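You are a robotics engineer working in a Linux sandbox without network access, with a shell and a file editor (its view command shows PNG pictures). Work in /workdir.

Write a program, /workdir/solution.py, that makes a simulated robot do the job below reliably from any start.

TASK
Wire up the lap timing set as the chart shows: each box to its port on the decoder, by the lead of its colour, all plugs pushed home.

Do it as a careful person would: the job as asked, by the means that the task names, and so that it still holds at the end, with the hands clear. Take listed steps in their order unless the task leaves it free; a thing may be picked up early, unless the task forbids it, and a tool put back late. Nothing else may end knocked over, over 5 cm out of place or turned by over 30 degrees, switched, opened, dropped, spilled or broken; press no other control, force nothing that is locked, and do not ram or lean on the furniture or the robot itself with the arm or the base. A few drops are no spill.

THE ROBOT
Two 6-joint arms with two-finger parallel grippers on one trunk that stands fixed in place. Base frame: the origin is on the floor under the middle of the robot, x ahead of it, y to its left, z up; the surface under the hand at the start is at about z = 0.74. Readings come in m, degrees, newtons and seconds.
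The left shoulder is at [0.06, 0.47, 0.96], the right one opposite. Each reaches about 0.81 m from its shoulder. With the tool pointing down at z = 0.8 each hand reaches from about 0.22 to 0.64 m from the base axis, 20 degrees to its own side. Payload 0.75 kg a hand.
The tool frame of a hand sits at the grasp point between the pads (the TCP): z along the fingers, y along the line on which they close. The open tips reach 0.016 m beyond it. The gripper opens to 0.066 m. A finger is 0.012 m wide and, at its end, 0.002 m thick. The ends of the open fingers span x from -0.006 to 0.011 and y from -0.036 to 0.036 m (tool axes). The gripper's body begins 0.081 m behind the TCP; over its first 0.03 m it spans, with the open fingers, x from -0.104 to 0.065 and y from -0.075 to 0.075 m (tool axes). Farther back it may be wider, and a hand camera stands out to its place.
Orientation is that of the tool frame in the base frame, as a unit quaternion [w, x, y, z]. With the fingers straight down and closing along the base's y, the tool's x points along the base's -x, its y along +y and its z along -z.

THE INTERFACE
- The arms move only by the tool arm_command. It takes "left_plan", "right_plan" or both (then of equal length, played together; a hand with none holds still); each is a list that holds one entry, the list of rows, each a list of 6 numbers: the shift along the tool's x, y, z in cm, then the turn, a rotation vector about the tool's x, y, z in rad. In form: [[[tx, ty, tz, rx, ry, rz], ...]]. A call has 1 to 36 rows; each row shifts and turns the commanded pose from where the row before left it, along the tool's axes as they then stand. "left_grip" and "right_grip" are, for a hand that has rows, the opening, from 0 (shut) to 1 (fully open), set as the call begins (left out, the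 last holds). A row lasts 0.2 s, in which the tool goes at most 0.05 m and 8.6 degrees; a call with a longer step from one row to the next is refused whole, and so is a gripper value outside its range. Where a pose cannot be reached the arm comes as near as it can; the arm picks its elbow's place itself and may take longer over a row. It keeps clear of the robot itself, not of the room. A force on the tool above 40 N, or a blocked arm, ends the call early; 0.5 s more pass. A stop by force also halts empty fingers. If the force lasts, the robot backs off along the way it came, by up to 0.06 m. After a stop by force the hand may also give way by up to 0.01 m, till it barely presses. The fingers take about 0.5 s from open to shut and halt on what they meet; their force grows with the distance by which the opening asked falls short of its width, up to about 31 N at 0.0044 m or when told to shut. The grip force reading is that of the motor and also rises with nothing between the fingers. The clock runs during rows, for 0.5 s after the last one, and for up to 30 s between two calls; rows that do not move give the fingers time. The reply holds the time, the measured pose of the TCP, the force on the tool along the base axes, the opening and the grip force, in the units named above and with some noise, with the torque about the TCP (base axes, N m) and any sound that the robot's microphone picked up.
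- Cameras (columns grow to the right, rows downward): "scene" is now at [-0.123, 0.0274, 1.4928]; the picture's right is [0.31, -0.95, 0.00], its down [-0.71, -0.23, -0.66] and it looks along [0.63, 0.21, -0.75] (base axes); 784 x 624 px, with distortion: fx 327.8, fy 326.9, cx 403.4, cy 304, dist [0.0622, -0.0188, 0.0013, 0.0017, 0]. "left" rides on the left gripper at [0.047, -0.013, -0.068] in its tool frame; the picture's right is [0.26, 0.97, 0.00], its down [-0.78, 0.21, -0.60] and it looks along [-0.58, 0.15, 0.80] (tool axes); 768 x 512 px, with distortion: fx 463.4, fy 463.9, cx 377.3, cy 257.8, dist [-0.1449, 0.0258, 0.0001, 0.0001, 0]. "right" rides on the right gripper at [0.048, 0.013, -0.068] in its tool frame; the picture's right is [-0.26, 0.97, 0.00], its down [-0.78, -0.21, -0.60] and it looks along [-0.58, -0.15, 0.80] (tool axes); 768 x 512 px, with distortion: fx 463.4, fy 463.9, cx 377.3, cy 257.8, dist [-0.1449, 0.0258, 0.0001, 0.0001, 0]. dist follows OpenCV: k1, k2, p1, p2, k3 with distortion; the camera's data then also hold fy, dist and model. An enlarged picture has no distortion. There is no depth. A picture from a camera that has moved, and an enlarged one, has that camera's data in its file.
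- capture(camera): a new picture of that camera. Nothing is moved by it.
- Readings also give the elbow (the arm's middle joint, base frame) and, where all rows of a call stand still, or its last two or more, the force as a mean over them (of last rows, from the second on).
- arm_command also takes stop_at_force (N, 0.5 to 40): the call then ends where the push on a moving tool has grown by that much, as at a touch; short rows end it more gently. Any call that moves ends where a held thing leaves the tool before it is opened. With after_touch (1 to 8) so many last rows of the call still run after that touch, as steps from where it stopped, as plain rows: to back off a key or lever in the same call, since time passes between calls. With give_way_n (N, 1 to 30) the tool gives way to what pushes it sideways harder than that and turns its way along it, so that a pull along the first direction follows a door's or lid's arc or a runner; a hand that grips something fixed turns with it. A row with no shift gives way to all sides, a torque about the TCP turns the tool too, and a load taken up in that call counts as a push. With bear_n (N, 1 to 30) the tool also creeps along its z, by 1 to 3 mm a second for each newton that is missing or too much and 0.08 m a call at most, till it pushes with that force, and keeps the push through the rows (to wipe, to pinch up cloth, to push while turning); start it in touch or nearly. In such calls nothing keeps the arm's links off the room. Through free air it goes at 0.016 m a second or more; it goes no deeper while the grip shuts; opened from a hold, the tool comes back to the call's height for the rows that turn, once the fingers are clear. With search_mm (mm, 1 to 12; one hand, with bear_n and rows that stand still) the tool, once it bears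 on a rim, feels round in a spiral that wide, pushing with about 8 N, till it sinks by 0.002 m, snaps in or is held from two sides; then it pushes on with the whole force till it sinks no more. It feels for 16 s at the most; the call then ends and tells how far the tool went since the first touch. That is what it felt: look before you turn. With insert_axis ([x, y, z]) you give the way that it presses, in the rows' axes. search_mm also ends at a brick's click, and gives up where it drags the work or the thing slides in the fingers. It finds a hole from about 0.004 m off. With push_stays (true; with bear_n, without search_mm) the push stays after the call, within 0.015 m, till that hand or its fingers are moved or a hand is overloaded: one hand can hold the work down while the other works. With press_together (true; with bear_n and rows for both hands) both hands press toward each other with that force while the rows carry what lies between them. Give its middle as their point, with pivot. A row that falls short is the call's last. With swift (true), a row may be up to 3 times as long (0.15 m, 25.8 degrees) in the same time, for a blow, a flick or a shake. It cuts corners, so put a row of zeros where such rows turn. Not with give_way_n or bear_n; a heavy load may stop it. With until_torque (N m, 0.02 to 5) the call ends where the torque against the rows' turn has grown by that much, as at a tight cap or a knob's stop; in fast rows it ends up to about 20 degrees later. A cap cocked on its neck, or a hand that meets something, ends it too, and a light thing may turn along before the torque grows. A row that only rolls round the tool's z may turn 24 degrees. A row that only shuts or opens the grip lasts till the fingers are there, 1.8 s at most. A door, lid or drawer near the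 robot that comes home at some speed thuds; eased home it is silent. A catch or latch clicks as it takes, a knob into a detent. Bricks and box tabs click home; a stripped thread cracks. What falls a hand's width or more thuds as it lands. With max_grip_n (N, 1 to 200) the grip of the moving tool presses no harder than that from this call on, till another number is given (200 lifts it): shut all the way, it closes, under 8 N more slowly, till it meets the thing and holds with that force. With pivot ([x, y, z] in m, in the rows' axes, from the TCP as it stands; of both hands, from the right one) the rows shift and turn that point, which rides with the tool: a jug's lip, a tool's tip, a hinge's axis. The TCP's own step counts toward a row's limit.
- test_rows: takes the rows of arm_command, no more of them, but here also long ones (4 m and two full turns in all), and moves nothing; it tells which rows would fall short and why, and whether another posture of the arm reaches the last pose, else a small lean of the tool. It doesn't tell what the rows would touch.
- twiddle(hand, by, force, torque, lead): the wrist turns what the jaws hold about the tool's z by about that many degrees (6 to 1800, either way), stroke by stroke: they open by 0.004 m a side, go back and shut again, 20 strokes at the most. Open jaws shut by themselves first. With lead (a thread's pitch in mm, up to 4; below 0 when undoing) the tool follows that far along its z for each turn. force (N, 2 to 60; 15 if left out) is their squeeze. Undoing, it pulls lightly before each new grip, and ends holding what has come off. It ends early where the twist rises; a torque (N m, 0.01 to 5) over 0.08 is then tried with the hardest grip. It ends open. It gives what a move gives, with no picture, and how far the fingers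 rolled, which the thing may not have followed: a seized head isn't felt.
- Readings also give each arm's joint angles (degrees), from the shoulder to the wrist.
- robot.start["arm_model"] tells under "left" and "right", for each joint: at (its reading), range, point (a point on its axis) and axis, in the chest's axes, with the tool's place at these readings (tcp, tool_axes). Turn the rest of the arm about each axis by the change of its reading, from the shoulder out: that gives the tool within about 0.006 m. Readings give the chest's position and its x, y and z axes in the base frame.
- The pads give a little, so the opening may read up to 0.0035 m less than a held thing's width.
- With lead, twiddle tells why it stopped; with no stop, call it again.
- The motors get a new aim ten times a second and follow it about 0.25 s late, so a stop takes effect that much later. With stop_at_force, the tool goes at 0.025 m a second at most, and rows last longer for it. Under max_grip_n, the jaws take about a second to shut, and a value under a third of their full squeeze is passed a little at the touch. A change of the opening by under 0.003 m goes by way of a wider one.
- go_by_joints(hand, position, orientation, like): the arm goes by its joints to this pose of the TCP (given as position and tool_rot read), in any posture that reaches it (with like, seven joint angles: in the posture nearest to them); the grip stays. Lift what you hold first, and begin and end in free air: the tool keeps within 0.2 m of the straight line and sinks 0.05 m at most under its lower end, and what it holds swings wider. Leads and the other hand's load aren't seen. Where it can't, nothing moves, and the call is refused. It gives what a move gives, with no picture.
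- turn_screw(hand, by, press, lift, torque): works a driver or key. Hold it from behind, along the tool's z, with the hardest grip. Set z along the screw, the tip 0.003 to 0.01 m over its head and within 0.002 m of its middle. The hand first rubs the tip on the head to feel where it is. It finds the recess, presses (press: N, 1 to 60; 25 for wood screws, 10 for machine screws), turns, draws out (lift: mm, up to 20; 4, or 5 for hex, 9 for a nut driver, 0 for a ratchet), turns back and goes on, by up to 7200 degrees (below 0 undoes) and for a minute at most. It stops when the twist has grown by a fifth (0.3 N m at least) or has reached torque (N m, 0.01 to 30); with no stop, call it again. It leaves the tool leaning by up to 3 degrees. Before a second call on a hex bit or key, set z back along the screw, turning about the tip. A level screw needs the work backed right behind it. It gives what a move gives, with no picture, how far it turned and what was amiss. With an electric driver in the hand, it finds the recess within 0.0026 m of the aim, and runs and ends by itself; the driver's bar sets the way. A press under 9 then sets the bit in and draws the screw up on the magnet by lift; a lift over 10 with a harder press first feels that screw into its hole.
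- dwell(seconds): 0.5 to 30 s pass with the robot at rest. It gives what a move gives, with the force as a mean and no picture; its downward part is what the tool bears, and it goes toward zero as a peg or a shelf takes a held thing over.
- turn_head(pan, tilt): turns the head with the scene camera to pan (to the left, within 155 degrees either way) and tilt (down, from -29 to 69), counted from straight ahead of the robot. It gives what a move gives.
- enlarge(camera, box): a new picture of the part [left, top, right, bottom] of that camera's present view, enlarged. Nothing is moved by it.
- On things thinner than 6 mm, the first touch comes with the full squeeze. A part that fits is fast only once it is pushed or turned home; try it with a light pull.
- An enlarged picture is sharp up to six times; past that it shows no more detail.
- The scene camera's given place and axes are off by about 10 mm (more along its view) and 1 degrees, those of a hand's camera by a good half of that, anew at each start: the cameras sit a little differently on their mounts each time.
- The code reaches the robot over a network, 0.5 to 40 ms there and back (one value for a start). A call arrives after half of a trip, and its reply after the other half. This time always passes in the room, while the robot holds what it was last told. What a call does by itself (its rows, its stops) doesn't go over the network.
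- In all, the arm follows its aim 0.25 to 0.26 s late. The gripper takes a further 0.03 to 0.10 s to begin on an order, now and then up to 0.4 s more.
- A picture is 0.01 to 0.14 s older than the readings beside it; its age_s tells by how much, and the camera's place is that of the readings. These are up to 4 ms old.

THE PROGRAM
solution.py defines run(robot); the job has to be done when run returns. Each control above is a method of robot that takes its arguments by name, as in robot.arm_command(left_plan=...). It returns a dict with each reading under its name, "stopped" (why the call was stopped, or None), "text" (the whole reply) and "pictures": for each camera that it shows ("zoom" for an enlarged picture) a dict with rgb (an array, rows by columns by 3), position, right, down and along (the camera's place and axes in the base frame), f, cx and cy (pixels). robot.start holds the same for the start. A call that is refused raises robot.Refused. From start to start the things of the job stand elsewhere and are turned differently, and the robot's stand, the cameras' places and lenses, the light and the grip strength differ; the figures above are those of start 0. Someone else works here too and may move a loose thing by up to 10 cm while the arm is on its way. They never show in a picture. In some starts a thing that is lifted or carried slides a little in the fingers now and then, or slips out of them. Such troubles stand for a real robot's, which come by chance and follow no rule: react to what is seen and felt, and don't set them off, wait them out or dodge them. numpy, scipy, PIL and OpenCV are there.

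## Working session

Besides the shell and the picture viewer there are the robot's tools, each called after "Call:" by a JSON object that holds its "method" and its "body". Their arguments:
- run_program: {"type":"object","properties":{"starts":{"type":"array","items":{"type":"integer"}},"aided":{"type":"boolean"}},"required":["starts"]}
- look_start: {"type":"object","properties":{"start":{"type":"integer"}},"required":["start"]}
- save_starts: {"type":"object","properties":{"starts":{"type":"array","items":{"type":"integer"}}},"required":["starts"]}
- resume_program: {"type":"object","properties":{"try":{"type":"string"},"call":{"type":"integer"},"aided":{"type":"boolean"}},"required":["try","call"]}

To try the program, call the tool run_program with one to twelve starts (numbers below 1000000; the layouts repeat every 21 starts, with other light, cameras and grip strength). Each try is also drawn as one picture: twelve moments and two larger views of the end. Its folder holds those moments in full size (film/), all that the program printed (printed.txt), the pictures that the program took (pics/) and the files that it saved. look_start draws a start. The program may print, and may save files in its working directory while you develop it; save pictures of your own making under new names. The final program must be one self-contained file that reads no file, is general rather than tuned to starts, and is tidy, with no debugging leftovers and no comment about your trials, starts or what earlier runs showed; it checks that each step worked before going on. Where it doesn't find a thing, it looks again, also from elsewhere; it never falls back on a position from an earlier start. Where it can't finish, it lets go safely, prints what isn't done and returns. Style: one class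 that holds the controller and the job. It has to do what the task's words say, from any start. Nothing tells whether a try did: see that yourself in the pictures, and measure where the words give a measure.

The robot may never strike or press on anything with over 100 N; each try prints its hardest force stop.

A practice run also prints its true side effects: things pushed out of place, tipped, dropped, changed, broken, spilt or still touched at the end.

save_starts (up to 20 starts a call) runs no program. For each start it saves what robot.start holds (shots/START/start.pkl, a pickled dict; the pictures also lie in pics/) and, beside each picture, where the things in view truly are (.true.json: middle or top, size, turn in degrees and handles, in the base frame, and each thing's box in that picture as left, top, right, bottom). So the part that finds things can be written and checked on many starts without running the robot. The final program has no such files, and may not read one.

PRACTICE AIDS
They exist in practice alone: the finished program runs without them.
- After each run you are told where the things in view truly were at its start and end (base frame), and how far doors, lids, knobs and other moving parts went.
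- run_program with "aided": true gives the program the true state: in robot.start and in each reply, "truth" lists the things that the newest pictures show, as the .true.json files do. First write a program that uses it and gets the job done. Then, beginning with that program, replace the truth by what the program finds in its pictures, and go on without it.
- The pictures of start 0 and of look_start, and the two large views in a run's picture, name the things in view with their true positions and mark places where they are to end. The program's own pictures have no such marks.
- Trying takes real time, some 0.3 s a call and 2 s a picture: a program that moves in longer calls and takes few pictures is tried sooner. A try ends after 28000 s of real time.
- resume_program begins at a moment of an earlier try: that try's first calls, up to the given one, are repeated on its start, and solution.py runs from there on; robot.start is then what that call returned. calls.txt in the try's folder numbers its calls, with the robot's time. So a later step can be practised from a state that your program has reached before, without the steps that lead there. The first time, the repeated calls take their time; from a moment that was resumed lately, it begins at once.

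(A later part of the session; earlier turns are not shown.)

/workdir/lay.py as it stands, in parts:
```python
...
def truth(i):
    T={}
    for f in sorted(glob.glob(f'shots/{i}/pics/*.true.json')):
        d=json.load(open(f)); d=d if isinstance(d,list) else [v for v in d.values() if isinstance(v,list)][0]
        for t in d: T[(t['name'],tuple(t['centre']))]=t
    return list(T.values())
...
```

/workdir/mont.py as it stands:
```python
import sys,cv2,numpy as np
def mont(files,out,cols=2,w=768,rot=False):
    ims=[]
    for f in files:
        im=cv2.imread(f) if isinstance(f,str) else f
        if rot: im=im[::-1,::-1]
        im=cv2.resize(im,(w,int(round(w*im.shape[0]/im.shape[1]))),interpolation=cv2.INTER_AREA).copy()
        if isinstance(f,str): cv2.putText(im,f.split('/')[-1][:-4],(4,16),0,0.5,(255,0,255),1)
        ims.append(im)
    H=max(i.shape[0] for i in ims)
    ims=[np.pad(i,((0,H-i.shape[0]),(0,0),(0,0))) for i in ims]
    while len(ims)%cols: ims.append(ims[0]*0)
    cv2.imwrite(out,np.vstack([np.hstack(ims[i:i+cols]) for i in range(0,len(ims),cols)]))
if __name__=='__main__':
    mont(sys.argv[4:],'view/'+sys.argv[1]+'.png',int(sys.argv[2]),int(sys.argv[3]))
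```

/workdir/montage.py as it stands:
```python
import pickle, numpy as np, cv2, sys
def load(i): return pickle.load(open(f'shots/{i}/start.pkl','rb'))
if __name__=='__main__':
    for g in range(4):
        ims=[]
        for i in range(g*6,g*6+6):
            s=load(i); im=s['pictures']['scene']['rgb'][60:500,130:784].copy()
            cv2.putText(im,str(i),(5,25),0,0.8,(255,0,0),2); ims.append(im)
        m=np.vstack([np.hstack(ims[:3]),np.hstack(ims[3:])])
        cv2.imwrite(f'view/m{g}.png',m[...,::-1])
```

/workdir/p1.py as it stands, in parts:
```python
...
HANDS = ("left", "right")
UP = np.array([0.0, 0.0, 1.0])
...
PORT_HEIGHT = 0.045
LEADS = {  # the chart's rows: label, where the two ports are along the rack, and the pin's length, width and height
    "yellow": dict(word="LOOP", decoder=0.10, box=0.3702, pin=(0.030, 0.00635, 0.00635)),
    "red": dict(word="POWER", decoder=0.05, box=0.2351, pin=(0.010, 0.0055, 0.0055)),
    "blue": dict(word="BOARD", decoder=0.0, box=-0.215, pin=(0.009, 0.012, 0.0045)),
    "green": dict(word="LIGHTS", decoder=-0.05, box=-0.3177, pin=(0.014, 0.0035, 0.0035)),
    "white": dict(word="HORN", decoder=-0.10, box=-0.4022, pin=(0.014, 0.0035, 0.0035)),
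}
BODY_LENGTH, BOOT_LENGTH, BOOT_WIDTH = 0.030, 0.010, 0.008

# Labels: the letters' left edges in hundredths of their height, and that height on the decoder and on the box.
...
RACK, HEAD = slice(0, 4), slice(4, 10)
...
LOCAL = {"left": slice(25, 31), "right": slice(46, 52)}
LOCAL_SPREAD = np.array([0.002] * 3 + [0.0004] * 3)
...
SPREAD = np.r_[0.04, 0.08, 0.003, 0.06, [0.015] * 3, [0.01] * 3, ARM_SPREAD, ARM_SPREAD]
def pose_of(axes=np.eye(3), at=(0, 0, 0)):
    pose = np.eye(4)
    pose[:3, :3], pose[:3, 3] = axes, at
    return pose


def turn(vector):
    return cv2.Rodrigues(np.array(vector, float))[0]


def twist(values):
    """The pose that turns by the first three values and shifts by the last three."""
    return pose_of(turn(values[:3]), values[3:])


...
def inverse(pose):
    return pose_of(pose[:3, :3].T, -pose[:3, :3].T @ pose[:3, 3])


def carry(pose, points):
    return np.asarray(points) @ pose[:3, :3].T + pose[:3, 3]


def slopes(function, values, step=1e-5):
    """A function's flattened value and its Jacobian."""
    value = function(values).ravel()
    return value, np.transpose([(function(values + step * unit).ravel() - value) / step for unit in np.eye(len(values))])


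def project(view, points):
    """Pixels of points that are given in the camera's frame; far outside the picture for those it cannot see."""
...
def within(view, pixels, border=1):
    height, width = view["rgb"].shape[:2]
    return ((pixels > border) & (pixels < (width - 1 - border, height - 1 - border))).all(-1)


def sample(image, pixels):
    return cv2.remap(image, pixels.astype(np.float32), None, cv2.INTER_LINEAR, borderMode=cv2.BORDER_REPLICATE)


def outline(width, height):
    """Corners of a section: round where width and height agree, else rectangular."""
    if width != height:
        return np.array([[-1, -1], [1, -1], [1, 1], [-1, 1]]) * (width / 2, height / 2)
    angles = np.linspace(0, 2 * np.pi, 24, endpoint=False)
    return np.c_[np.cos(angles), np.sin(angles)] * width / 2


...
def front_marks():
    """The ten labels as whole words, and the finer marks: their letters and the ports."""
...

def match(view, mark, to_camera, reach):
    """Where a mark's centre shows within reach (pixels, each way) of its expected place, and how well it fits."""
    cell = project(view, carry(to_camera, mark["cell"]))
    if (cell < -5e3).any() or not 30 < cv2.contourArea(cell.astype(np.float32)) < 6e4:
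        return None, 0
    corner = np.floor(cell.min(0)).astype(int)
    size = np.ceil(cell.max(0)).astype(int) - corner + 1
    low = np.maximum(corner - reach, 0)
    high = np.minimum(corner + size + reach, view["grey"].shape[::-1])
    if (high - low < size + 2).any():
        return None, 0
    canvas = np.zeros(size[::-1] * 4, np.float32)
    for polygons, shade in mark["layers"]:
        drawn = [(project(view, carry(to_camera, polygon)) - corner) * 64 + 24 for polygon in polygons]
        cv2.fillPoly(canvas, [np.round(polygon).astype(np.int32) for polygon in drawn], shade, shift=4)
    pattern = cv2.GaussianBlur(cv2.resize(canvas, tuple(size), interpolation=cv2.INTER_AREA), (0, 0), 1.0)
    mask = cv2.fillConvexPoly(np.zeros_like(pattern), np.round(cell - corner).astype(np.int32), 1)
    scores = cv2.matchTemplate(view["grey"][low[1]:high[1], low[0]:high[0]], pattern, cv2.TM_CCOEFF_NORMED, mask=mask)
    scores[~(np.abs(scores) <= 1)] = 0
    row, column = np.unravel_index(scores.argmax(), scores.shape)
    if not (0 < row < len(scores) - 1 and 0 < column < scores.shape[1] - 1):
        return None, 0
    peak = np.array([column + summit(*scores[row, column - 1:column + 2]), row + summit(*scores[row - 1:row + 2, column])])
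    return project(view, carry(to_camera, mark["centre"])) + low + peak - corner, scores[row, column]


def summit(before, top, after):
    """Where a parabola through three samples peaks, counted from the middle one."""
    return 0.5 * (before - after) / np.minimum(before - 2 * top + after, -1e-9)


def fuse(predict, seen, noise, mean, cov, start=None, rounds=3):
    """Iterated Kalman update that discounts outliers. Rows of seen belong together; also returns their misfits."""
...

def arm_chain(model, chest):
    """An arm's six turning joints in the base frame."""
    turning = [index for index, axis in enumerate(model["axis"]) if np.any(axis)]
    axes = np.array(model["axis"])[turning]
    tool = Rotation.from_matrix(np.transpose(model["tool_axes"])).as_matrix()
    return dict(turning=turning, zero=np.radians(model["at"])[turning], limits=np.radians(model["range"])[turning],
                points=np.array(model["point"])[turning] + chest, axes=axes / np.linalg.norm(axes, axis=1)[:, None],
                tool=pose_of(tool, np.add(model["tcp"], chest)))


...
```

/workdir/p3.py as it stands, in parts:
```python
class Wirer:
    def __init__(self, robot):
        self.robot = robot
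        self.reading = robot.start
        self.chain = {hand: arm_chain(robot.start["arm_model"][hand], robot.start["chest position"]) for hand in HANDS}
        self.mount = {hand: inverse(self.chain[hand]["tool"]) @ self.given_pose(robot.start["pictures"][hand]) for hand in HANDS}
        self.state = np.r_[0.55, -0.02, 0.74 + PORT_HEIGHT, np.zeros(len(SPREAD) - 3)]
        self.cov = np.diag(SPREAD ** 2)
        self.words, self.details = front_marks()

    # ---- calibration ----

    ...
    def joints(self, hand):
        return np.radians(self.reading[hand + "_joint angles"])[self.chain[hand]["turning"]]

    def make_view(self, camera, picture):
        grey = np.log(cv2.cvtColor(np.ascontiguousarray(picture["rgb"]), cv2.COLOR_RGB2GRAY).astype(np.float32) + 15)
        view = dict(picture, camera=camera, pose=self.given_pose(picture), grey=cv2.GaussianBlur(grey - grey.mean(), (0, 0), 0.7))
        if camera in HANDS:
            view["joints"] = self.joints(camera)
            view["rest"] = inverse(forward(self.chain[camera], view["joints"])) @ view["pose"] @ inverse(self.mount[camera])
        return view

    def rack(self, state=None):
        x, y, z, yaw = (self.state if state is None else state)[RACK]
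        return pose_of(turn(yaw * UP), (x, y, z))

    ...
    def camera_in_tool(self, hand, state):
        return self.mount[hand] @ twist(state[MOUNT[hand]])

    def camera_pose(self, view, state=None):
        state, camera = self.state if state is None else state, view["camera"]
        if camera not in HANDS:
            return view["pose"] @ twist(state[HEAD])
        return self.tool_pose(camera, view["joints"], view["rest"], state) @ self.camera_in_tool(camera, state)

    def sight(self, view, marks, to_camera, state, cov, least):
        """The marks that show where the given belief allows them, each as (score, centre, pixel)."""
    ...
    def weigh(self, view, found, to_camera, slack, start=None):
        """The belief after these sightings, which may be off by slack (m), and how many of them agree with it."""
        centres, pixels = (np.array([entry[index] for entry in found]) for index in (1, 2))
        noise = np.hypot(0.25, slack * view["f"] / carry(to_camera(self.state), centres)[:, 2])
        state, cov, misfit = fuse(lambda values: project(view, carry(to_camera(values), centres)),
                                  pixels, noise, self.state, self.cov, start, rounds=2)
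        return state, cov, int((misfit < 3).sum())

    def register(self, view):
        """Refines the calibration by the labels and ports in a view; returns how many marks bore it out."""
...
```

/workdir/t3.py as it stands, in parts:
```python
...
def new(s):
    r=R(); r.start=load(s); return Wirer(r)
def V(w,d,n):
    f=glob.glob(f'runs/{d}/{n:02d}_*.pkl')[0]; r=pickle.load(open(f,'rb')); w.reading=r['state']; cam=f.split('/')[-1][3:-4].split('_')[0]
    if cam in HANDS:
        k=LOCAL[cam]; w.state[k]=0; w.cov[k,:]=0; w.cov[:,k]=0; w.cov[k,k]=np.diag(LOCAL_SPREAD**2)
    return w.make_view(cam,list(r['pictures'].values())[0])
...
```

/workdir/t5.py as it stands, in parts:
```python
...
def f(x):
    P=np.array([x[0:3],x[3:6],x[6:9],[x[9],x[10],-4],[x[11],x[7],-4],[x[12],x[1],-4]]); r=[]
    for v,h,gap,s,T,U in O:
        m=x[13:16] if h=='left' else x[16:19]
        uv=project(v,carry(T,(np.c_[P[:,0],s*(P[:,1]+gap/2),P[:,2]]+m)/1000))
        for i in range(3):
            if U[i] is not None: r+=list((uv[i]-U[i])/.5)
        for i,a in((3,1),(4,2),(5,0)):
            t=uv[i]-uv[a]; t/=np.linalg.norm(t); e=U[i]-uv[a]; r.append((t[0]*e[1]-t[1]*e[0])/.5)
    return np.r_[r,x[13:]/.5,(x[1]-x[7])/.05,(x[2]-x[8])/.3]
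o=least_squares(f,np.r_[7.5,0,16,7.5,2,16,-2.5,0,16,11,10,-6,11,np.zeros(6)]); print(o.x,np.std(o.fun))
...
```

```bash
cd /workdir; sed -i '/^from lay import truth/,$d' t5.py; cat >> t5.py <<'EOF'
x0=np.r_[7.5,0,16,7.5,2,16,-2.5,0,16,11,10,-6,11,np.zeros(6)]
np.set_printoptions(precision=0); print(f(x0)/2); print(o.fun/2)
EOF
python3 t5.py
```

```text
[ 5.069  2.437 22.829  8.184  1.637 17.005 -4.903  1.805 21.863 12.826  9.594 -7.918 12.328 -0.777 -0.236  0.713  0.777 -0.732 -0.665] 6.397093203829374
[  0.   4.  -2.   4.   0.   4.   6.   4.  22.   1.   2.   5.   3.   2.   3.  -3.   0. -17.   0.   4.  -2.   5.   0.   5.   7.   4.  16.   1.   2.  -2.   1. -10.   5.   5.   2.   7.   6.   5.  10.
   8.  22.   4.   6.   7.   5.  -6.  -0. -34.   6.   6.   4.   7.   7.   5.  11.   7.  16.   4.   5.   7.   5.   5.   4.  -5.   0. -18.   0.   0.   0.   0.   0.   0.   0.   0.]
[ -7.  -1.   0.   1.  -4.  -1.   1.  -3.   2.   2.  -1.   1.  -1.   1.  -1.   0.   1.   2.  -1.   1.   2.   2.   1.   1.   3.   1.   2.  -4.  -2.   1.  -1.   2.  -2.   1.  -1.   0.   0.   1.  -0.
  -0.  -2.  11.  -2.   0.  -1.   0.   5. -18.   5.   1.   0.   1.   5.   0.   1.   2.  -0.   5.  -1.   0.  -2.   4.  -1.   2.   3.   1.  -1.  -0.   1.   1.  -1.  -1.   6.   2.]
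```

```bash
cd /workdir; sed -i 's/((3,1),(4,2),(5,0))/((3,1),(4,2))/' t5.py; python3 t5.py
```

```text
[  8.138   0.214  16.761   8.392   1.509  16.593  -1.956   0.286  17.029  12.879   9.463  -5.135 759.148  -0.54   -0.382   0.368   0.54   -0.746  -0.304] 1.804074110187736
[ 0.  4. -2.  4.  0.  4.  6.  4.  1.  2.  5.  3.  2.  3. -3.  0.  0.  4. -2.  5.  0.  5.  7.  4.  1.  2. -2.  1.  5.  5.  2.  7.  6.  5. 10.  8.  4.  6.  7.  5. -6. -0.  6.  6.  4.  7.  7.  5. 11.
  7.  4.  5.  7.  5.  5.  4. -5.  0.  0.  0.  0.  0.  0.  0.  0.  0.]
[-1. -0. -1.  0. -1. -0.  1.  1.  0. -1.  1. -1.  1. -1.  1. -0. -1.  1.  0.  1. -1.  1.  2.  1. -1. -1.  2.  1. -1.  0. -1.  0.  0.  0.  0.  1.  0.  0. -1. -1. -0. -3.  1.  1.  1.  1.  1.  1.  2.
 -1.  0. -1. -0. -1.  1. -1.  2. -0. -1. -0.  0.  1. -1. -0. -1. -0.]
```

```bash
cd /workdir; python3 - <<'EOF'
s=open('p1.py').read()
s=s.replace('''BODY_LENGTH, BOOT_LENGTH, BOOT_WIDTH = 0.030, 0.010, 0.008
''','''BODIES = {colour: (0.016, 0.012) if colour == "blue" else (0.014, 0.014) for colour in LEADS}  # width, height
BODY_LENGTH, BOOT_LENGTH, BOOT_WIDTH = 0.030, 0.010, 0.008
PAINTS = {  # log(red / green) and log(blue / green), less those of the table
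    "yellow": (-0.03, -1.3), "red": (0.8, 0.15), "blue": (-0.67, 0.86), "green": (-1.1, -0.3), "white": (-0.22, 0.23),
}

# A fingertip in the tool's frame, with y counted from the pad: its outline as the hand's camera sees it.
FINGER = np.array([(12.6, 9.5, -4.5), (8.0, 1.5, 16.1), (7.8, 0.2, 16.3), (-2.3, 0.2, 16.4), (-5.4, 0.2, -4.5),
                   (-5.4, 9.5, -4.5)]) / 1000
FINGER_ROOT = np.array([(x, y, -0.05) for x in (-0.014, 0.023) for y in (0.0, 0.03)])
''')
s=s.replace('''def match(view''','''def finger_marks(gap):
    marks = []
    for side in (-1, 1):
        def place(points):
            return (points + (0, gap / 2, 0)) * (1, side, 1)
        cell = place(np.array([(-4, -4, 16), (13, -4, 16), (13, 7, 16), (-4, 7, 16)]) / 1000)
        marks.append(dict(layers=[([place(FINGER)], -1)], cell=cell, centre=place(FINGER[2]),
                          solid=place(np.vstack([FINGER, FINGER_ROOT]))))
    return marks


def match(view''')
s=s.replace('''def arm_chain(''','''def ramp(values, low, high):
    return np.clip((values - low) / (high - low), 0, 1)


def paint_maps(rgb):
    """For each lead's colour, and for black, how surely each pixel has it. The brown table is the yardstick."""
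    logs = np.log(cv2.GaussianBlur(rgb.astype(np.float32), (0, 0), 0.7) + 8)
    light = logs[..., 1]
    tint = logs[..., ::2] - light[..., None]
    brown = (tint[..., 0] > 0.08) & (tint[..., 0] < 0.5) & (tint[..., 1] < -0.08) & (tint[..., 1] > -0.55)
    if brown.sum() < 500:
        brown[:] = True
    brown &= light > np.percentile(light[brown], 85) - 0.6
    tint -= np.median(tint[brown], axis=0)
    table = (brown & (np.abs(tint).max(-1) < 0.12)).astype(np.float32)
    share, total = (cv2.blur(cv2.blur(image, (61, 61)), (61, 61)) for image in (table, table * light))
    light = light - (total + 0.01 * np.median(light[brown])) / (share + 0.01)
    maps = {"black": ramp(-light, 0.6, 1.0)}
    for colour, (red, blue) in PAINTS.items():
        square = red * red + blue * blue
        along = (tint[..., 0] * red + tint[..., 1] * blue) / square
        across = np.abs(tint[..., 0] * blue - tint[..., 1] * red) / square
        if colour == "white":
            maps[colour] = ramp(light, 0.0, 0.25) * ramp(along, 0.25, 0.55) * ramp(-np.hypot(along - 0.9, across), -1.0, -0.7)
        else:
            least = {"yellow": -0.7, "red": -1.6}.get(colour, -1.0)
            maps[colour] = ramp(along, 0.25, 0.5) * ramp(0.55 * along - across, 0, 0.08) * ramp(light, least, least + 0.3)
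    return {name: image.astype(np.float32) for name, image in maps.items()}


def patch(length, width, step=0.002):
    """A grid of points in a plug's x and y."""
    x, y = np.meshgrid(np.arange(length[0], length[1] + 1e-6, step), np.arange(width[0], width[1] + 1e-6, step))
    return np.c_[x.ravel(), y.ravel()]


def plug_parts(colour):
    """Body, pin and boot as convex clouds in the plug's frame: origin in the body's middle, x toward the tip."""
    def rings(*sections):
        return np.vstack([np.insert(outline(width, height), 0, x, axis=1) for x, width, height in sections])
    end = BODY_LENGTH / 2
    length, width, height = LEADS[colour]["pin"]
    taper = min(0.45 * height, 0.002)
    return (rings((-end, *BODIES[colour]), (end, *BODIES[colour])),
            rings((end, width, height), (end + length - taper, width, height), (end + length, width - taper, height - taper)),
            rings((-end - BOOT_LENGTH, BOOT_WIDTH, BOOT_WIDTH), (-end, BOOT_WIDTH, BOOT_WIDTH)))


def hull_of(view, to_camera, cloud):
    return cv2.convexHull(project(view, carry(to_camera, cloud)).astype(np.float32))


def contour(view, to_camera, cloud, hiding):
    """Points along a convex cloud's silhouette that no hull in hiding covers, with their pixels and outward normals."""
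    pixels = project(view, carry(to_camera, cloud))
    order = cv2.convexHull(pixels.astype(np.float32), returnPoints=False).ravel()
    order = np.r_[order, order[0]]
    run = np.r_[0, np.cumsum(np.linalg.norm(np.diff(pixels[order], axis=0), axis=1))]
    stations = np.arange(0, run[-1], 4.0)
    points = np.transpose([np.interp(stations, run, cloud[order, axis]) for axis in range(3)])
    pixels = project(view, carry(to_camera, points))
    ahead, behind = np.roll(pixels, -1, 0) - pixels, pixels - np.roll(pixels, 1, 0)
    normals = (ahead + behind)[:, ::-1] * (1, -1)
    normals /= np.linalg.norm(normals, axis=1)[:, None] + 1e-9
    normals *= np.sign(np.sum(normals * (pixels - pixels.mean(0)), axis=1))[:, None]
    keep = within(view, pixels, 4) & (np.sum(ahead * behind, axis=1) > 0.8 * np.linalg.norm(ahead, axis=1) * np.linalg.norm(behind, axis=1))
    for hull in hiding:
        keep &= np.array([cv2.pointPolygonTest(hull, tuple(pixel), True) < -3 for pixel in pixels])
    return points[keep], pixels[keep], normals[keep]


def edge_offsets(image, pixels, normals, reach):
    """How far along each normal the strongest edge lies, and whether it is a clear one.

    In a colour picture any edge counts, in a paint map only one where the paint ends."""
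    steps = np.arange(-reach - 2, reach + 3)
    profiles = sample(image, pixels[:, None] + steps[:, None] * normals[:, None]).astype(np.float32)
    fall = profiles[:, :-2] - profiles[:, 2:]
    strength = np.linalg.norm(fall, axis=-1) / 80 if image.ndim == 3 else fall
    best = (strength[:, 1:-1] * (1 - 0.3 * np.abs(steps[2:-2]) / reach)).argmax(1) + 1
    before, top, after = (strength[np.arange(len(best)), best + shift] for shift in (-1, 0, 1))
    return steps[best + 1] + summit(before, top, after), (top > 0.2) & (top >= before) & (top >= after)


def fit_plug(view, to_camera, colour, spread, reach):
    """Fits a plug's outline to a picture. Returns the twist from its expected pose, and the share of the body's
    outline that then lies on edges. Spread tells how far each part of that twist may go."""
    parts, shift, share = plug_parts(colour), np.zeros(6), 0.0
    for stage, span in enumerate((reach, reach, 10, 5, 3, 3, 2)):
        pose, fine = to_camera @ twist(shift), stage >= 4
        outlines = [contour(view, pose, parts[0], view["fingers"])]
        if fine:
            outlines += [contour(view, pose, part, view["fingers"] + [hull_of(view, pose, parts[0])]) for part in parts[1:]]
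        points, pixels, normals = (np.vstack(column) for column in zip(*outlines))
        if len(outlines[0][0]) < 8:
            return shift, 0.0
        offsets, clear = edge_offsets(view["rgb"] if fine else view["paint"][colour], pixels, normals, span)
        if clear.sum() < 8:
            return shift, 0.0

        def predict(values):
            return np.sum((project(view, carry(to_camera @ twist(values), points)) - pixels) * normals, axis=1)[clear]
        noise = np.full(clear.sum(), 0.6 if fine else 1 + span / 4)
        shift, _, misfit = fuse(predict, offsets[clear, None], noise, np.zeros(6), np.diag(np.square(spread)), shift, rounds=1)
        clear[clear] = misfit < 2.5
        share = clear[:len(outlines[0][0])].mean()
    return shift, share


def arm_chain(''')
open('p1.py','w').write(s)
s=open('p3.py').read()
s=s.replace('''        self.words, self.details = front_marks()
''','''        self.words, self.details = front_marks()
        self.fingers_seen = dict.fromkeys(HANDS, 0)
''')
s=s.replace('''        if camera in HANDS:
            view["joints"] = self.joints(camera)
''','''        view["paint"], view["fingers"] = paint_maps(picture["rgb"]), []
        if camera in HANDS:
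            self.forget_local(camera)
            to_camera = inverse(self.camera_in_tool(camera, self.state))
            view["gap"], view["joints"] = self.reading[camera + "_finger_gap"], self.joints(camera)
            view["fingers"] = [hull_of(view, to_camera, mark["solid"]) for mark in finger_marks(view["gap"])]
''')
s=s.replace('''    def rack(self''','''    def forget_local(self, hand):
        local = LOCAL[hand]
        self.state[local] = self.cov[local, :] = self.cov[:, local] = 0
        self.cov[local, local] = np.diag(LOCAL_SPREAD ** 2)

    def rack(self''')
s+='''
    def register_fingers(self, view):
        """Ties a hand's camera to its fingertips."""
        hand = view["camera"]

        def to_camera(state):
            return inverse(self.camera_in_tool(hand, state))
        state, cov = self.state, self.cov
        for least in (0.75, 0.85):
            found = self.sight(view, finger_marks(view["gap"]), to_camera, state, cov + np.diag(SPREAD ** 2) * 0.01, least)
            if len(found) < 2:
                return
            state, cov, agreeing = self.weigh(view, found, to_camera, 0.0002, state)
        if agreeing == 2:
            self.state, self.cov = state, cov
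            self.fingers_seen[hand] += 1

    # ---- finding plugs ----

    def lying(self, colour, x, y, yaw):
        """The pose of a plug that lies on the table there."""
        return pose_of(turn(yaw * UP), (x, y, self.state[RACK][2] - PORT_HEIGHT + BODIES[colour][1] / 2))

    def find_plugs(self, view, colours, near, reach):
        """The plugs that lie within reach (m, in x and y) of a place, best first."""
        step = 0.001
        low = np.subtract(near[:2], reach) - 0.04
        x, y = np.meshgrid(*(np.arange(start, start + 2 * span + 0.08, step) for start, span in zip(low, reach)))
        grid = np.stack([x, y, np.full_like(x, self.state[RACK][2] - PORT_HEIGHT + 0.007)], -1)
        pixels = project(view, carry(inverse(self.camera_pose(view)), grid))
        usable = within(view, pixels) & (carry(inverse(self.rack()), grid)[..., 0] < -0.006)
        maps = {name: sample(image, pixels) * usable.astype(np.float32) for name, image in view["paint"].items()}
        zones = ((None, patch((-0.014, 0.014), (-0.005, 0.005)), 1.0),
                 (None, np.vstack([patch((-0.012, 0.012), side) for side in ((-0.014, -0.012), (0.012, 0.014))]), -0.5),
                 (None, patch((0.021, 0.025), (-0.006, 0.006)), -0.3),
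                 (None, patch((-0.024, -0.02), (-0.006, 0.006)), -0.3),
                 ("black", patch((-0.024, -0.018), (-0.002, 0.002)), 0.3),
                 (None, patch((-0.036, -0.03), (-0.004, 0.004)), 0.4))
        yaws, slides = (values.ravel() for values in np.meshgrid(np.radians(np.arange(-180, 180, 4)), np.arange(-8, 9, 2) * step))
        ahead = np.c_[np.cos(yaws), np.sin(yaws)]
        bases = np.stack([ahead, ahead[:, ::-1] * (-1, 1)], 1)
        plugs = []
        for colour in colours:
            thick = cv2.GaussianBlur(maps[colour], (0, 0), 5.5)
            for row, column in np.argwhere((thick > 0.45) & (thick == cv2.dilate(thick, np.ones((15, 15), np.uint8))))[:40]:
                centres = np.array([x[row, column], y[row, column]]) + ahead * slides[:, None]
                scores = sum(weight * sample(maps[name or colour], (centres[:, None] + points @ bases - low) / step).mean(1)
                             for name, points, weight in zones)
                best = scores.argmax()
                if scores[best] > 0.65 and (np.abs(centres[best] - near[:2]) < reach).all():
                    plugs.append(dict(colour=colour, score=scores[best], pose=self.lying(colour, *centres[best], yaws[best])))
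        return distinct(plugs)
'''
open('p3.py','w').write(s)
s=open('p1.py').read()
s=s.replace('''def arm_chain(''','''def distinct(plugs):
    """The plugs, best first, without those that are a better one seen again."""
    kept = []
    for plug in sorted(plugs, key=lambda plug: -plug["score"]):
        if all(plug["colour"] != other["colour"] or distance(plug["pose"], other["pose"]) > 0.014 for other in kept):
            kept.append(plug)
    return kept


def arm_chain(''').replace('''def slopes(''','''def distance(pose, other):
    return np.linalg.norm(pose[:3, 3] - other[:3, 3])


def yaw_of(pose):
    return np.arctan2(pose[1, 0], pose[0, 0])


def slopes(''')
open('p1.py','w').write(s)
EOF
sed -i '/if cam in HANDS:/,+1d' t3.py
cat > t6.py <<'EOF'
from t3 import *
from lay import truth
np.set_printoptions(precision=2,suppress=True,linewidth=200)
for s in range(12):
    w=new(s); vs=[V(w,f'009_start{s}',n) for n in(2,1,3)]; [w.register(v) for v in vs]; t0=time.time()
    P=distinct(sum([w.find_plugs(v,LEADS,(.42,y),(.17,.2)) for v,y in zip(vs,(-.04,.33,-.41))],[])); E=[]; used=[]
    for t in truth(s):
        if not t['name'].endswith('plug'): continue
        c=t['name'].split()[0]; a=np.radians(t['yaw']+90); d=np.array([np.cos(a),np.sin(a),0]); b=np.array(t['centre'])+(.005-LEADS[c]['pin'][0]/2)*d
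        p=min([p for p in P if p['colour']==c],key=lambda p:np.linalg.norm(p['pose'][:3,3]-b)); used.append(id(p))
        E.append([*(p['pose'][:2,3]-b[:2])*1000,np.degrees(yaw_of(p['pose'])-a),p['score']])
    E=np.array(E); print(s,len(P),'mean',E.mean(0),'maxdev',np.abs(E-E.mean(0)).max(0),'min score %.2f'%E[:,3].min(),[(p['colour'],round(p['score'],2),p['pose'][:2,3]) for p in P if id(p) not in used],round(time.time()-t0,1))
EOF
python3 t6.py
```

```text
0 10 mean [-10.82   2.65  -1.     1.4 ] maxdev [3.74 1.74 7.   0.05] min score 1.35 [] 0.3
1 10 mean [17.06  7.99 -1.    1.37] maxdev [1.42 1.33 5.   0.07] min score 1.30 [] 0.2
2 10 mean [-6.92  6.85 -0.6   1.4 ] maxdev [4.08 1.83 7.6  0.1 ] min score 1.31 [] 0.3
3 10 mean [ 4.46 13.84  4.1   1.38] maxdev [7.52 1.59 3.9  0.1 ] min score 1.31 [] 0.5
4 10 mean [ -5.26 -19.22  -0.2    1.4 ] maxdev [9.84 1.19 5.8  0.06] min score 1.35 [] 0.4
5 10 mean [2.92 1.   0.4  1.39] maxdev [1.92 1.73 7.6  0.05] min score 1.34 [] 0.2
6 10 mean [-1.8  -4.49  2.6   1.4 ] maxdev [1.31 1.51 6.6  0.09] min score 1.34 [] 0.4
7 10 mean [ 7.81 -3.12  1.2   1.39] maxdev [2.81 1.39 6.2  0.11] min score 1.32 [] 0.2
8 10 mean [ 7.91 -7.24  0.8   1.38] maxdev [2.09 1.24 7.8  0.03] min score 1.35 [] 0.3
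9 10 mean [18.    9.32  2.7   1.38] maxdev [10.    1.97  6.7   0.06] min score 1.32 [] 0.3
10 10 mean [19.73 13.7   3.    1.38] maxdev [2.02 2.3  5.   0.07] min score 1.31 [] 0.2
11 10 mean [ 15.86 -17.36  -1.3    1.4 ] maxdev [9.02 1.36 7.3  0.08] min score 1.35 [] 0.4
```

```bash
cd /workdir; cat > t7.py <<'EOF'
from t4 import *
np.set_printoptions(precision=2,suppress=True,linewidth=200)
def draw(v,T,c,im=None):
    im=v['rgb'][...,::-1].copy() if im is None else im
    for part in plug_parts(c):
        for p in contour(v,T,part,v['fingers'])[1]: cv2.circle(im,(int(round(p[0])),int(round(p[1]))),0,(255,0,255),-1)
    return im
if __name__=='__main__':
  for d,n in(('007_start0',0),('006_start0',44)):
    w2=new(0); v=V(w2,d,n); w2.register_fingers(v); h=v['camera']; print(w2.fingers_seen,w2.state[MOUNT[h]]*1000)
    w.register_fingers(V(w,d,n)); print(w.fingers_seen,w.state[MOUNT[h]]*1000)
  ims=[]
  def show(v,T,c):
    im=draw(v,T,c); u=project(v,T[:3,3]).astype(int); im=cv2.copyMakeBorder(im,200,200,200,200,0)[u[1]+200-200:u[1]+200+150,u[0]+200-90:u[0]+200+90]; ims.append(cv2.resize(im,None,fx=1.6,fy=1.6))
  for d,n in(('007_start0',0),('007_start0',1),('006_start0',25),('006_start0',44),('006_start0',54),('008_start0',5)):
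    v=V(w,d,n); w.register(v); C=w.camera_pose(v); t0=time.time(); P=w.find_plugs(v,LEADS,C[:3,3],(.12,.14)); t1=time.time()
    for p in P:
        T=inverse(C)@p['pose']; sh,share=fit_plug(v,T,p['colour'],(.001,.05,.15,.005,.005,.003),14); Q=p['pose']@twist(sh); cen=carry(Q,((LEADS[p['colour']]['pin'][0]-.01)/2,0,0))
        print(d,n,p['colour'],'%.2f'%p['score'],cen*1000,np.degrees(yaw_of(Q)).round(1)-90,'pitch',np.degrees(sh[1]).round(1),'share %.2f'%share,'t %.2f'%(time.time()-t1))
        if p is P[0]: show(v,T@twist(sh),p['colour'])
  for d,n,c in(('007_start0',2,'yellow'),('007_start0',3,'yellow'),('007_start0',5,'yellow'),('008_start0',0,'green'),('008_start0',3,'blue'),('008_start0',6,'green')):
    v=V(w,d,n); k=w.register(v); h=v['camera']; a=np.radians(40); ax=np.array([np.cos(a),0,np.sin(a)]); up=np.array([np.sin(a),0,-np.cos(a)])
    H=pose_of(np.c_[ax,np.cross(up,ax),up],ax*.008-up*.008); T=inverse(w.camera_in_tool(h,w.state))@H
    sh,share=fit_plug(v,T,c,(.001,.1,.012,.004,.0005,.003),25); Q=w.camera_pose(v)@T@twist(sh)
    print(d,n,c,k,np.degrees(sh[:3]),sh[3:]*1000,carry(Q,((LEADS[c]['pin'][0]-.01)/2,0,0))*1000,Q[:3,0],'share %.2f'%share); show(v,T@twist(sh),c)
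  print(w.state[:4]*1000); mont(ims,'view/a.png',6,288)
EOF
python3 t7.py
```

```text
{'left': 1, 'right': 0} [ 2.07  4.35 -6.93  8.06 -2.87 -1.94]
{'left': 1, 'right': 0} [ 9.24 10.94 -0.4   7.02 -2.36 -0.7 ]
{'left': 0, 'right': 1} [-1.02  2.77 -8.84  2.35  0.44 -2.36]
{'left': 1, 'right': 0} [-2.15 -0.36 -5.97  1.57 -0.11 -2.68]
007_start0 0 white 1.33 [443.29  57.21 733.86] -76.2 pitch 0.8 share 0.53 t 0.01
007_start0 0 yellow 1.16 [484.18 194.73 746.47] -107.8 pitch 0.4 share 0.86 t 0.04
007_start0 1 yellow 1.17 [484.43 194.66 746.45] -107.9 pitch 0.3 share 0.90 t 0.03
007_start0 1 yellow 0.78 [464.39 134.72 747.86] -109.3 pitch 2.0 share 1.00 t 0.06
006_start0 25 white 1.30 [447.93  73.45 747.81] -73.1 pitch -3.1 share 1.00 t 0.01
006_start0 44 green 1.44 [ 452.64 -179.83  751.7 ] -81.4 pitch -6.1 share 0.49 t 0.01
006_start0 44 green 1.35 [ 464.82 -240.64  747.  ] -78.0 pitch 0.0 share 0.00 t 0.01
006_start0 44 blue 1.30 [ 402.02 -132.5   743.49] -73.7 pitch 7.9 share 0.83 t 0.02
006_start0 54 blue 1.29 [ 400.95 -133.74  738.35] -77.0 pitch 2.9 share 0.97 t 0.01
006_start0 54 blue 0.86 [395.08 -66.59 738.74] -254.5 pitch 0.9 share 0.55 t 0.02
008_start0 5 green 1.06 [ 519.92 -299.91  746.64] -169.9 pitch -1.0 share 0.11 t 0.02
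008_start0 5 green 0.98 [ 452.67 -178.61  744.09] -82.7 pitch -0.7 share 0.60 t 0.04
008_start0 5 blue 0.93 [ 524.73 -156.35  741.44] -0.20000000000000284 pitch -0.3 share 0.25 t 0.05
007_start0 2 yellow 0 [0. 0. 0.] [0. 0. 0.] [490.58 194.43 748.37] [ 0.95 -0.31  0.  ] share 0.00
007_start0 3 yellow 0 [0. 0. 0.] [0. 0. 0.] [455.25 200.79 796.01] [ 0.95 -0.31 -0.04] share 0.00
007_start0 5 yellow 4 [0. 0. 0.] [0. 0. 0.] [497.04 417.72 784.45] [ 1.   -0.01 -0.01] share 0.00
008_start0 0 green 12 [-0.   -0.27  0.44] [-1.92  0.92 -0.61] [ 496.64 -269.94  785.41] [1.   0.01 0.  ] share 0.94
008_start0 3 blue 9 [-0.    1.93 -0.4 ] [ 0.16  1.52 -6.24] [ 499.26 -164.03  778.01] [ 1.   -0.   -0.04] share 0.71
008_start0 6 green 18 [-0.    4.56 -0.29] [-1.14  0.86 -0.31] [498.45  -2.51 778.57] [ 1.   -0.01 -0.08] share 0.91
[533.98  47.9  785.02  -0.55]
```

View /workdir/view/a.png

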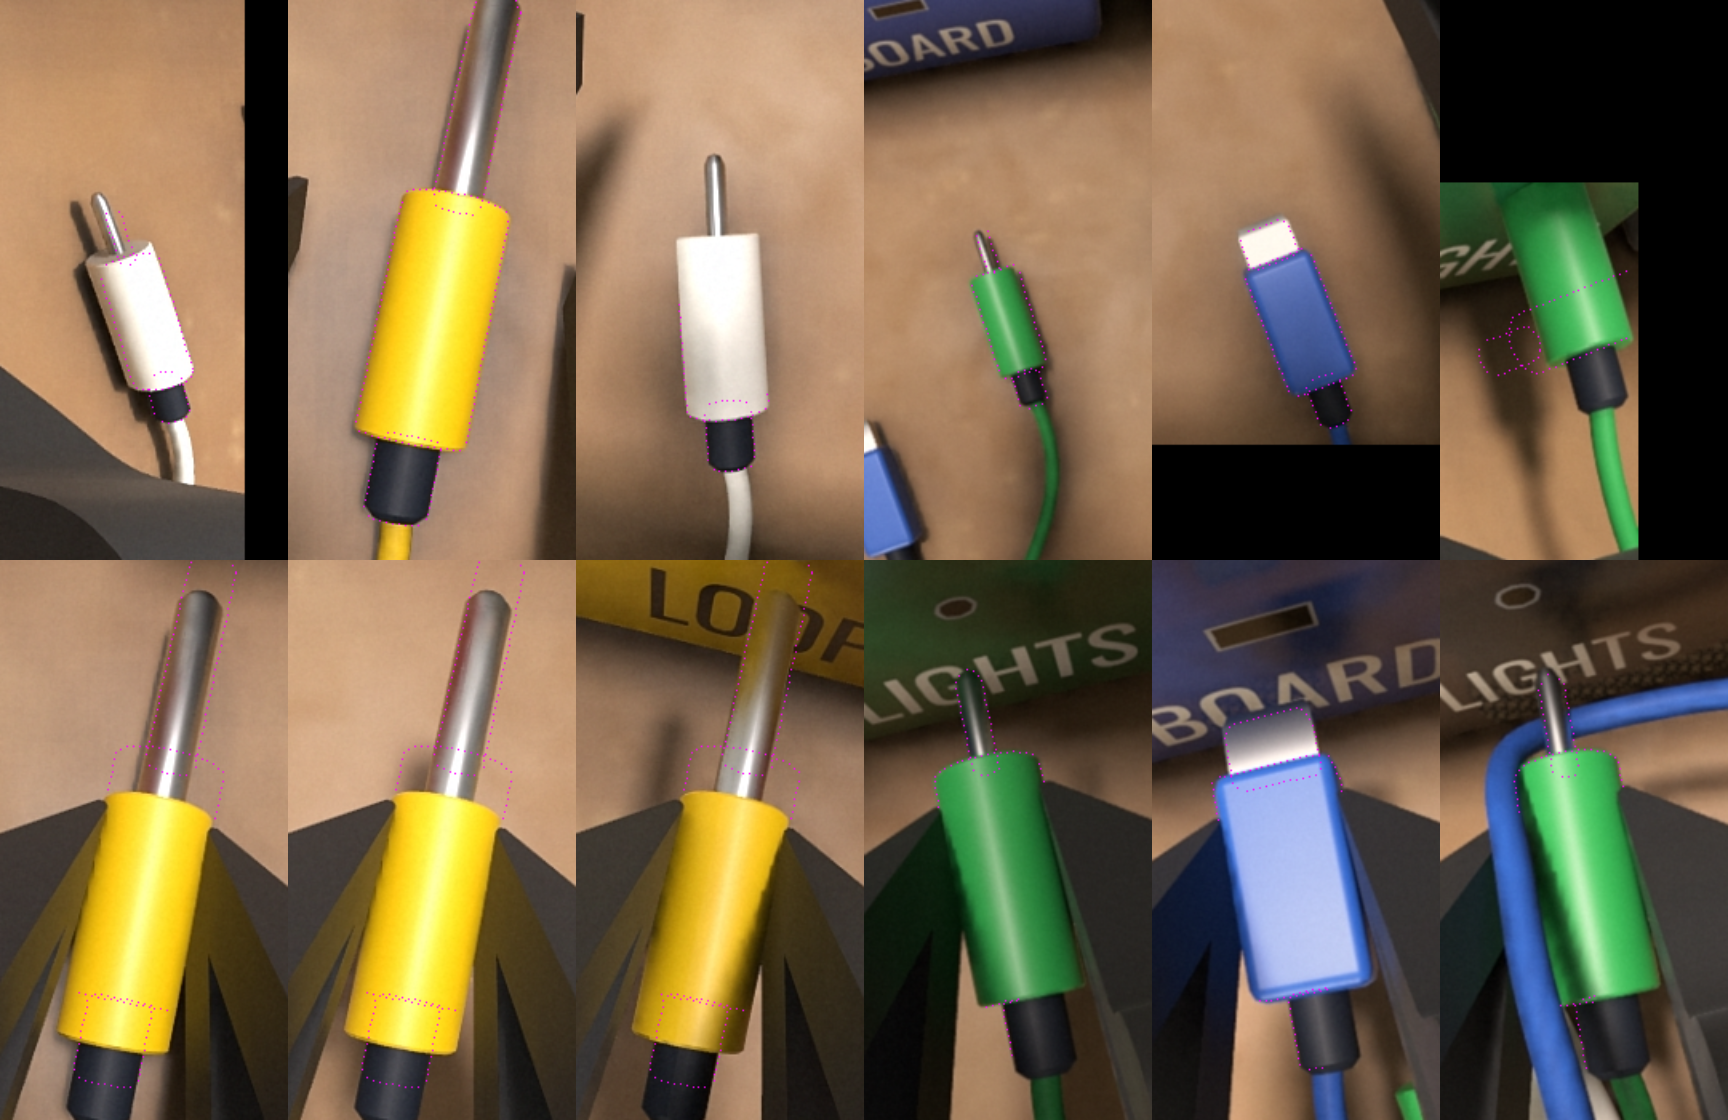

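```bash
cd /workdir; python3 - <<'EOF'
s=open('p1.py').read()
a=s.index('def edge_offsets'); b=s.index('def distinct')
s=s[:a]+'''def edge_offsets(pixels, normals, reach, rgb=None, paint=None):
    """How far along each normal the strongest edge lies, and whether it is a clear one.

    An edge is a step in the colour picture, or the end of the paint, or both if both are given."""
    steps = np.arange(-reach - 3, reach + 4)
    places = pixels[:, None] + steps[:, None] * normals[:, None]
    strength = 1
    if rgb is not None:
        profiles = sample(rgb, places).astype(np.float32)
        strength = np.linalg.norm(profiles[:, 1:-3] - profiles[:, 3:-1], axis=-1) / 80
    if paint is not None:
        profiles = sample(paint, places)
        fall = profiles[:, :-4] - profiles[:, 4:]
        strength = strength * (fall if rgb is None else ramp(fall, 0, 0.3))
    best = (strength[:, 1:-1] * (1 - 0.3 * np.abs(steps[3:-3]) / reach)).argmax(1) + 1
    before, top, after = (strength[np.arange(len(best)), best + shift] for shift in (-1, 0, 1))
    return steps[best + 2] + summit(before, top, after), (top > 0.2) & (top >= before) & (top >= after)


def fit_plug(view, to_camera, colour, spread, reach):
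    """Fits a plug's outline to a picture. Returns the twist from its expected pose, and the share of the body's
    outline that then lies on edges. Spread tells how far each part of that twist may go."""
    (body, *others), shift, share = plug_parts(colour), np.zeros(6), 0.0
    for stage, span in enumerate((reach, reach, 10, 5, 3, 3, 2)):
        pose, rgb = to_camera @ twist(shift), view["rgb"] if stage >= 4 else None
        traces = [contour(view, pose, body, view["fingers"])]
        if len(traces[0][0]) < 8:
            return shift, 0.0
        edges = [edge_offsets(*traces[0][1:], span, rgb, view["paint"][colour])]
        for part in others if stage >= 4 else ():
            trace = contour(view, pose, part, view["fingers"] + [hull_of(view, pose, body)])
            if len(trace[0]):
                traces.append(trace)
                edges.append(edge_offsets(*trace[1:], span, rgb))
        points, pixels, normals = (np.concatenate(column) for column in zip(*traces))
        offsets, clear = (np.concatenate(column) for column in zip(*edges))
        if clear.sum() < 8:
            return shift, 0.0

        def predict(values):
            return np.sum((project(view, carry(to_camera @ twist(values), points)) - pixels) * normals, axis=1)[clear]
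        noise = np.full(clear.sum(), 0.6 if stage >= 4 else 1 + span / 4)
        shift, _, misfit = fuse(predict, offsets[clear, None], noise, np.zeros(6), np.diag(np.square(spread)), shift, rounds=1)
        clear[clear] = misfit < 2.5
        share = clear[:len(traces[0][0])].mean()
    return shift, share


'''+s[b:]
s=s.replace("FINGER_ROOT = np.array([(x, y, -0.05) for x in (-0.014, 0.023) for y in (0.0, 0.03)])","FINGER_ROOT = np.array([(-10, 0, -40), (6, 0, -40), (20, 6, -40), (20, 24, -40), (-10, 24, -40)]) / 1000")
open('p1.py','w').write(s)
s=open('t7.py').read()
s=s.replace(".0005,.003),25)",".0007,.003),45)").replace("    return im\n","    for hl in v['fingers']: cv2.polylines(im,[hl.astype(np.int32)],True,(0,255,0),1)\n    return im\n")
open('t7.py','w').write(s)
EOF
python3 t7.py | tail -20
```

```text
007_start0 0 white 1.33 [443.1   56.99 733.49] -74.9 pitch 0.5 share 0.53 t 0.02
007_start0 0 yellow 1.16 [484.17 194.73 746.42] -107.8 pitch 0.1 share 0.82 t 0.05
007_start0 1 yellow 1.17 [484.43 194.66 746.43] -107.9 pitch 0.2 share 0.84 t 0.03
007_start0 1 yellow 0.78 [464.4  134.73 747.87] -109.3 pitch 2.0 share 0.98 t 0.05
006_start0 25 white 1.30 [447.4   73.46 746.03] -73.0 pitch -0.8 share 0.99 t 0.02
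006_start0 44 green 1.44 [ 452.97 -178.96  747.42] -80.3 pitch -1.4 share 0.70 t 0.01
006_start0 44 green 1.35 [ 464.32 -241.56  745.36] -80.2 pitch -0.5 share 0.98 t 0.03
006_start0 44 blue 1.30 [ 402.12 -130.58  741.8 ] -74.9 pitch 0.8 share 0.30 t 0.04
006_start0 54 blue 1.29 [ 400.75 -133.84  737.66] -76.7 pitch 2.0 share 0.95 t 0.02
006_start0 54 blue 0.86 [393.77 -64.97 731.81] -261.6 pitch -0.0 share 0.43 t 0.04
008_start0 5 green 1.06 [ 519.86 -299.29  747.05] -174.4 pitch -0.3 share 0.15 t 0.02
008_start0 5 green 0.98 [ 452.59 -178.61  743.96] -82.7 pitch -1.1 share 0.57 t 0.04
008_start0 5 blue 0.93 [ 522.2  -158.02  747.59] 0.5999999999999943 pitch -0.3 share 0.17 t 0.05
007_start0 2 yellow 0 [0.   0.44 0.49] [-5.44  0.09 -1.51] [485.47 196.29 746.78] [ 0.95 -0.3  -0.01] share 0.85
007_start0 3 yellow 0 [0.   0.43 0.4 ] [-5.45  0.08 -1.44] [450.07 202.65 794.69] [ 0.95 -0.3  -0.04] share 0.85
007_start0 5 yellow 4 [ -0.   -10.98  -1.74] [-4.69  1.46 -0.69] [492.17 418.89 785.71] [ 0.98 -0.04  0.18] share 0.49
008_start0 0 green 12 [-0.   -0.95  0.3 ] [-1.85  0.94 -0.76] [ 496.71 -269.92  785.29] [1.   0.01 0.02] share 0.92
008_start0 3 blue 9 [ 0.01  1.65 -0.28] [-0.36  1.22 -4.6 ] [ 498.75 -164.33  779.65] [ 1.   -0.   -0.03] share 0.79
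008_start0 6 green 18 [-0.    3.67 -0.28] [-1.22  0.77 -0.25] [498.37  -2.59 778.66] [ 1.   -0.01 -0.06] share 0.85
[533.98  47.9  785.02  -0.55]
```

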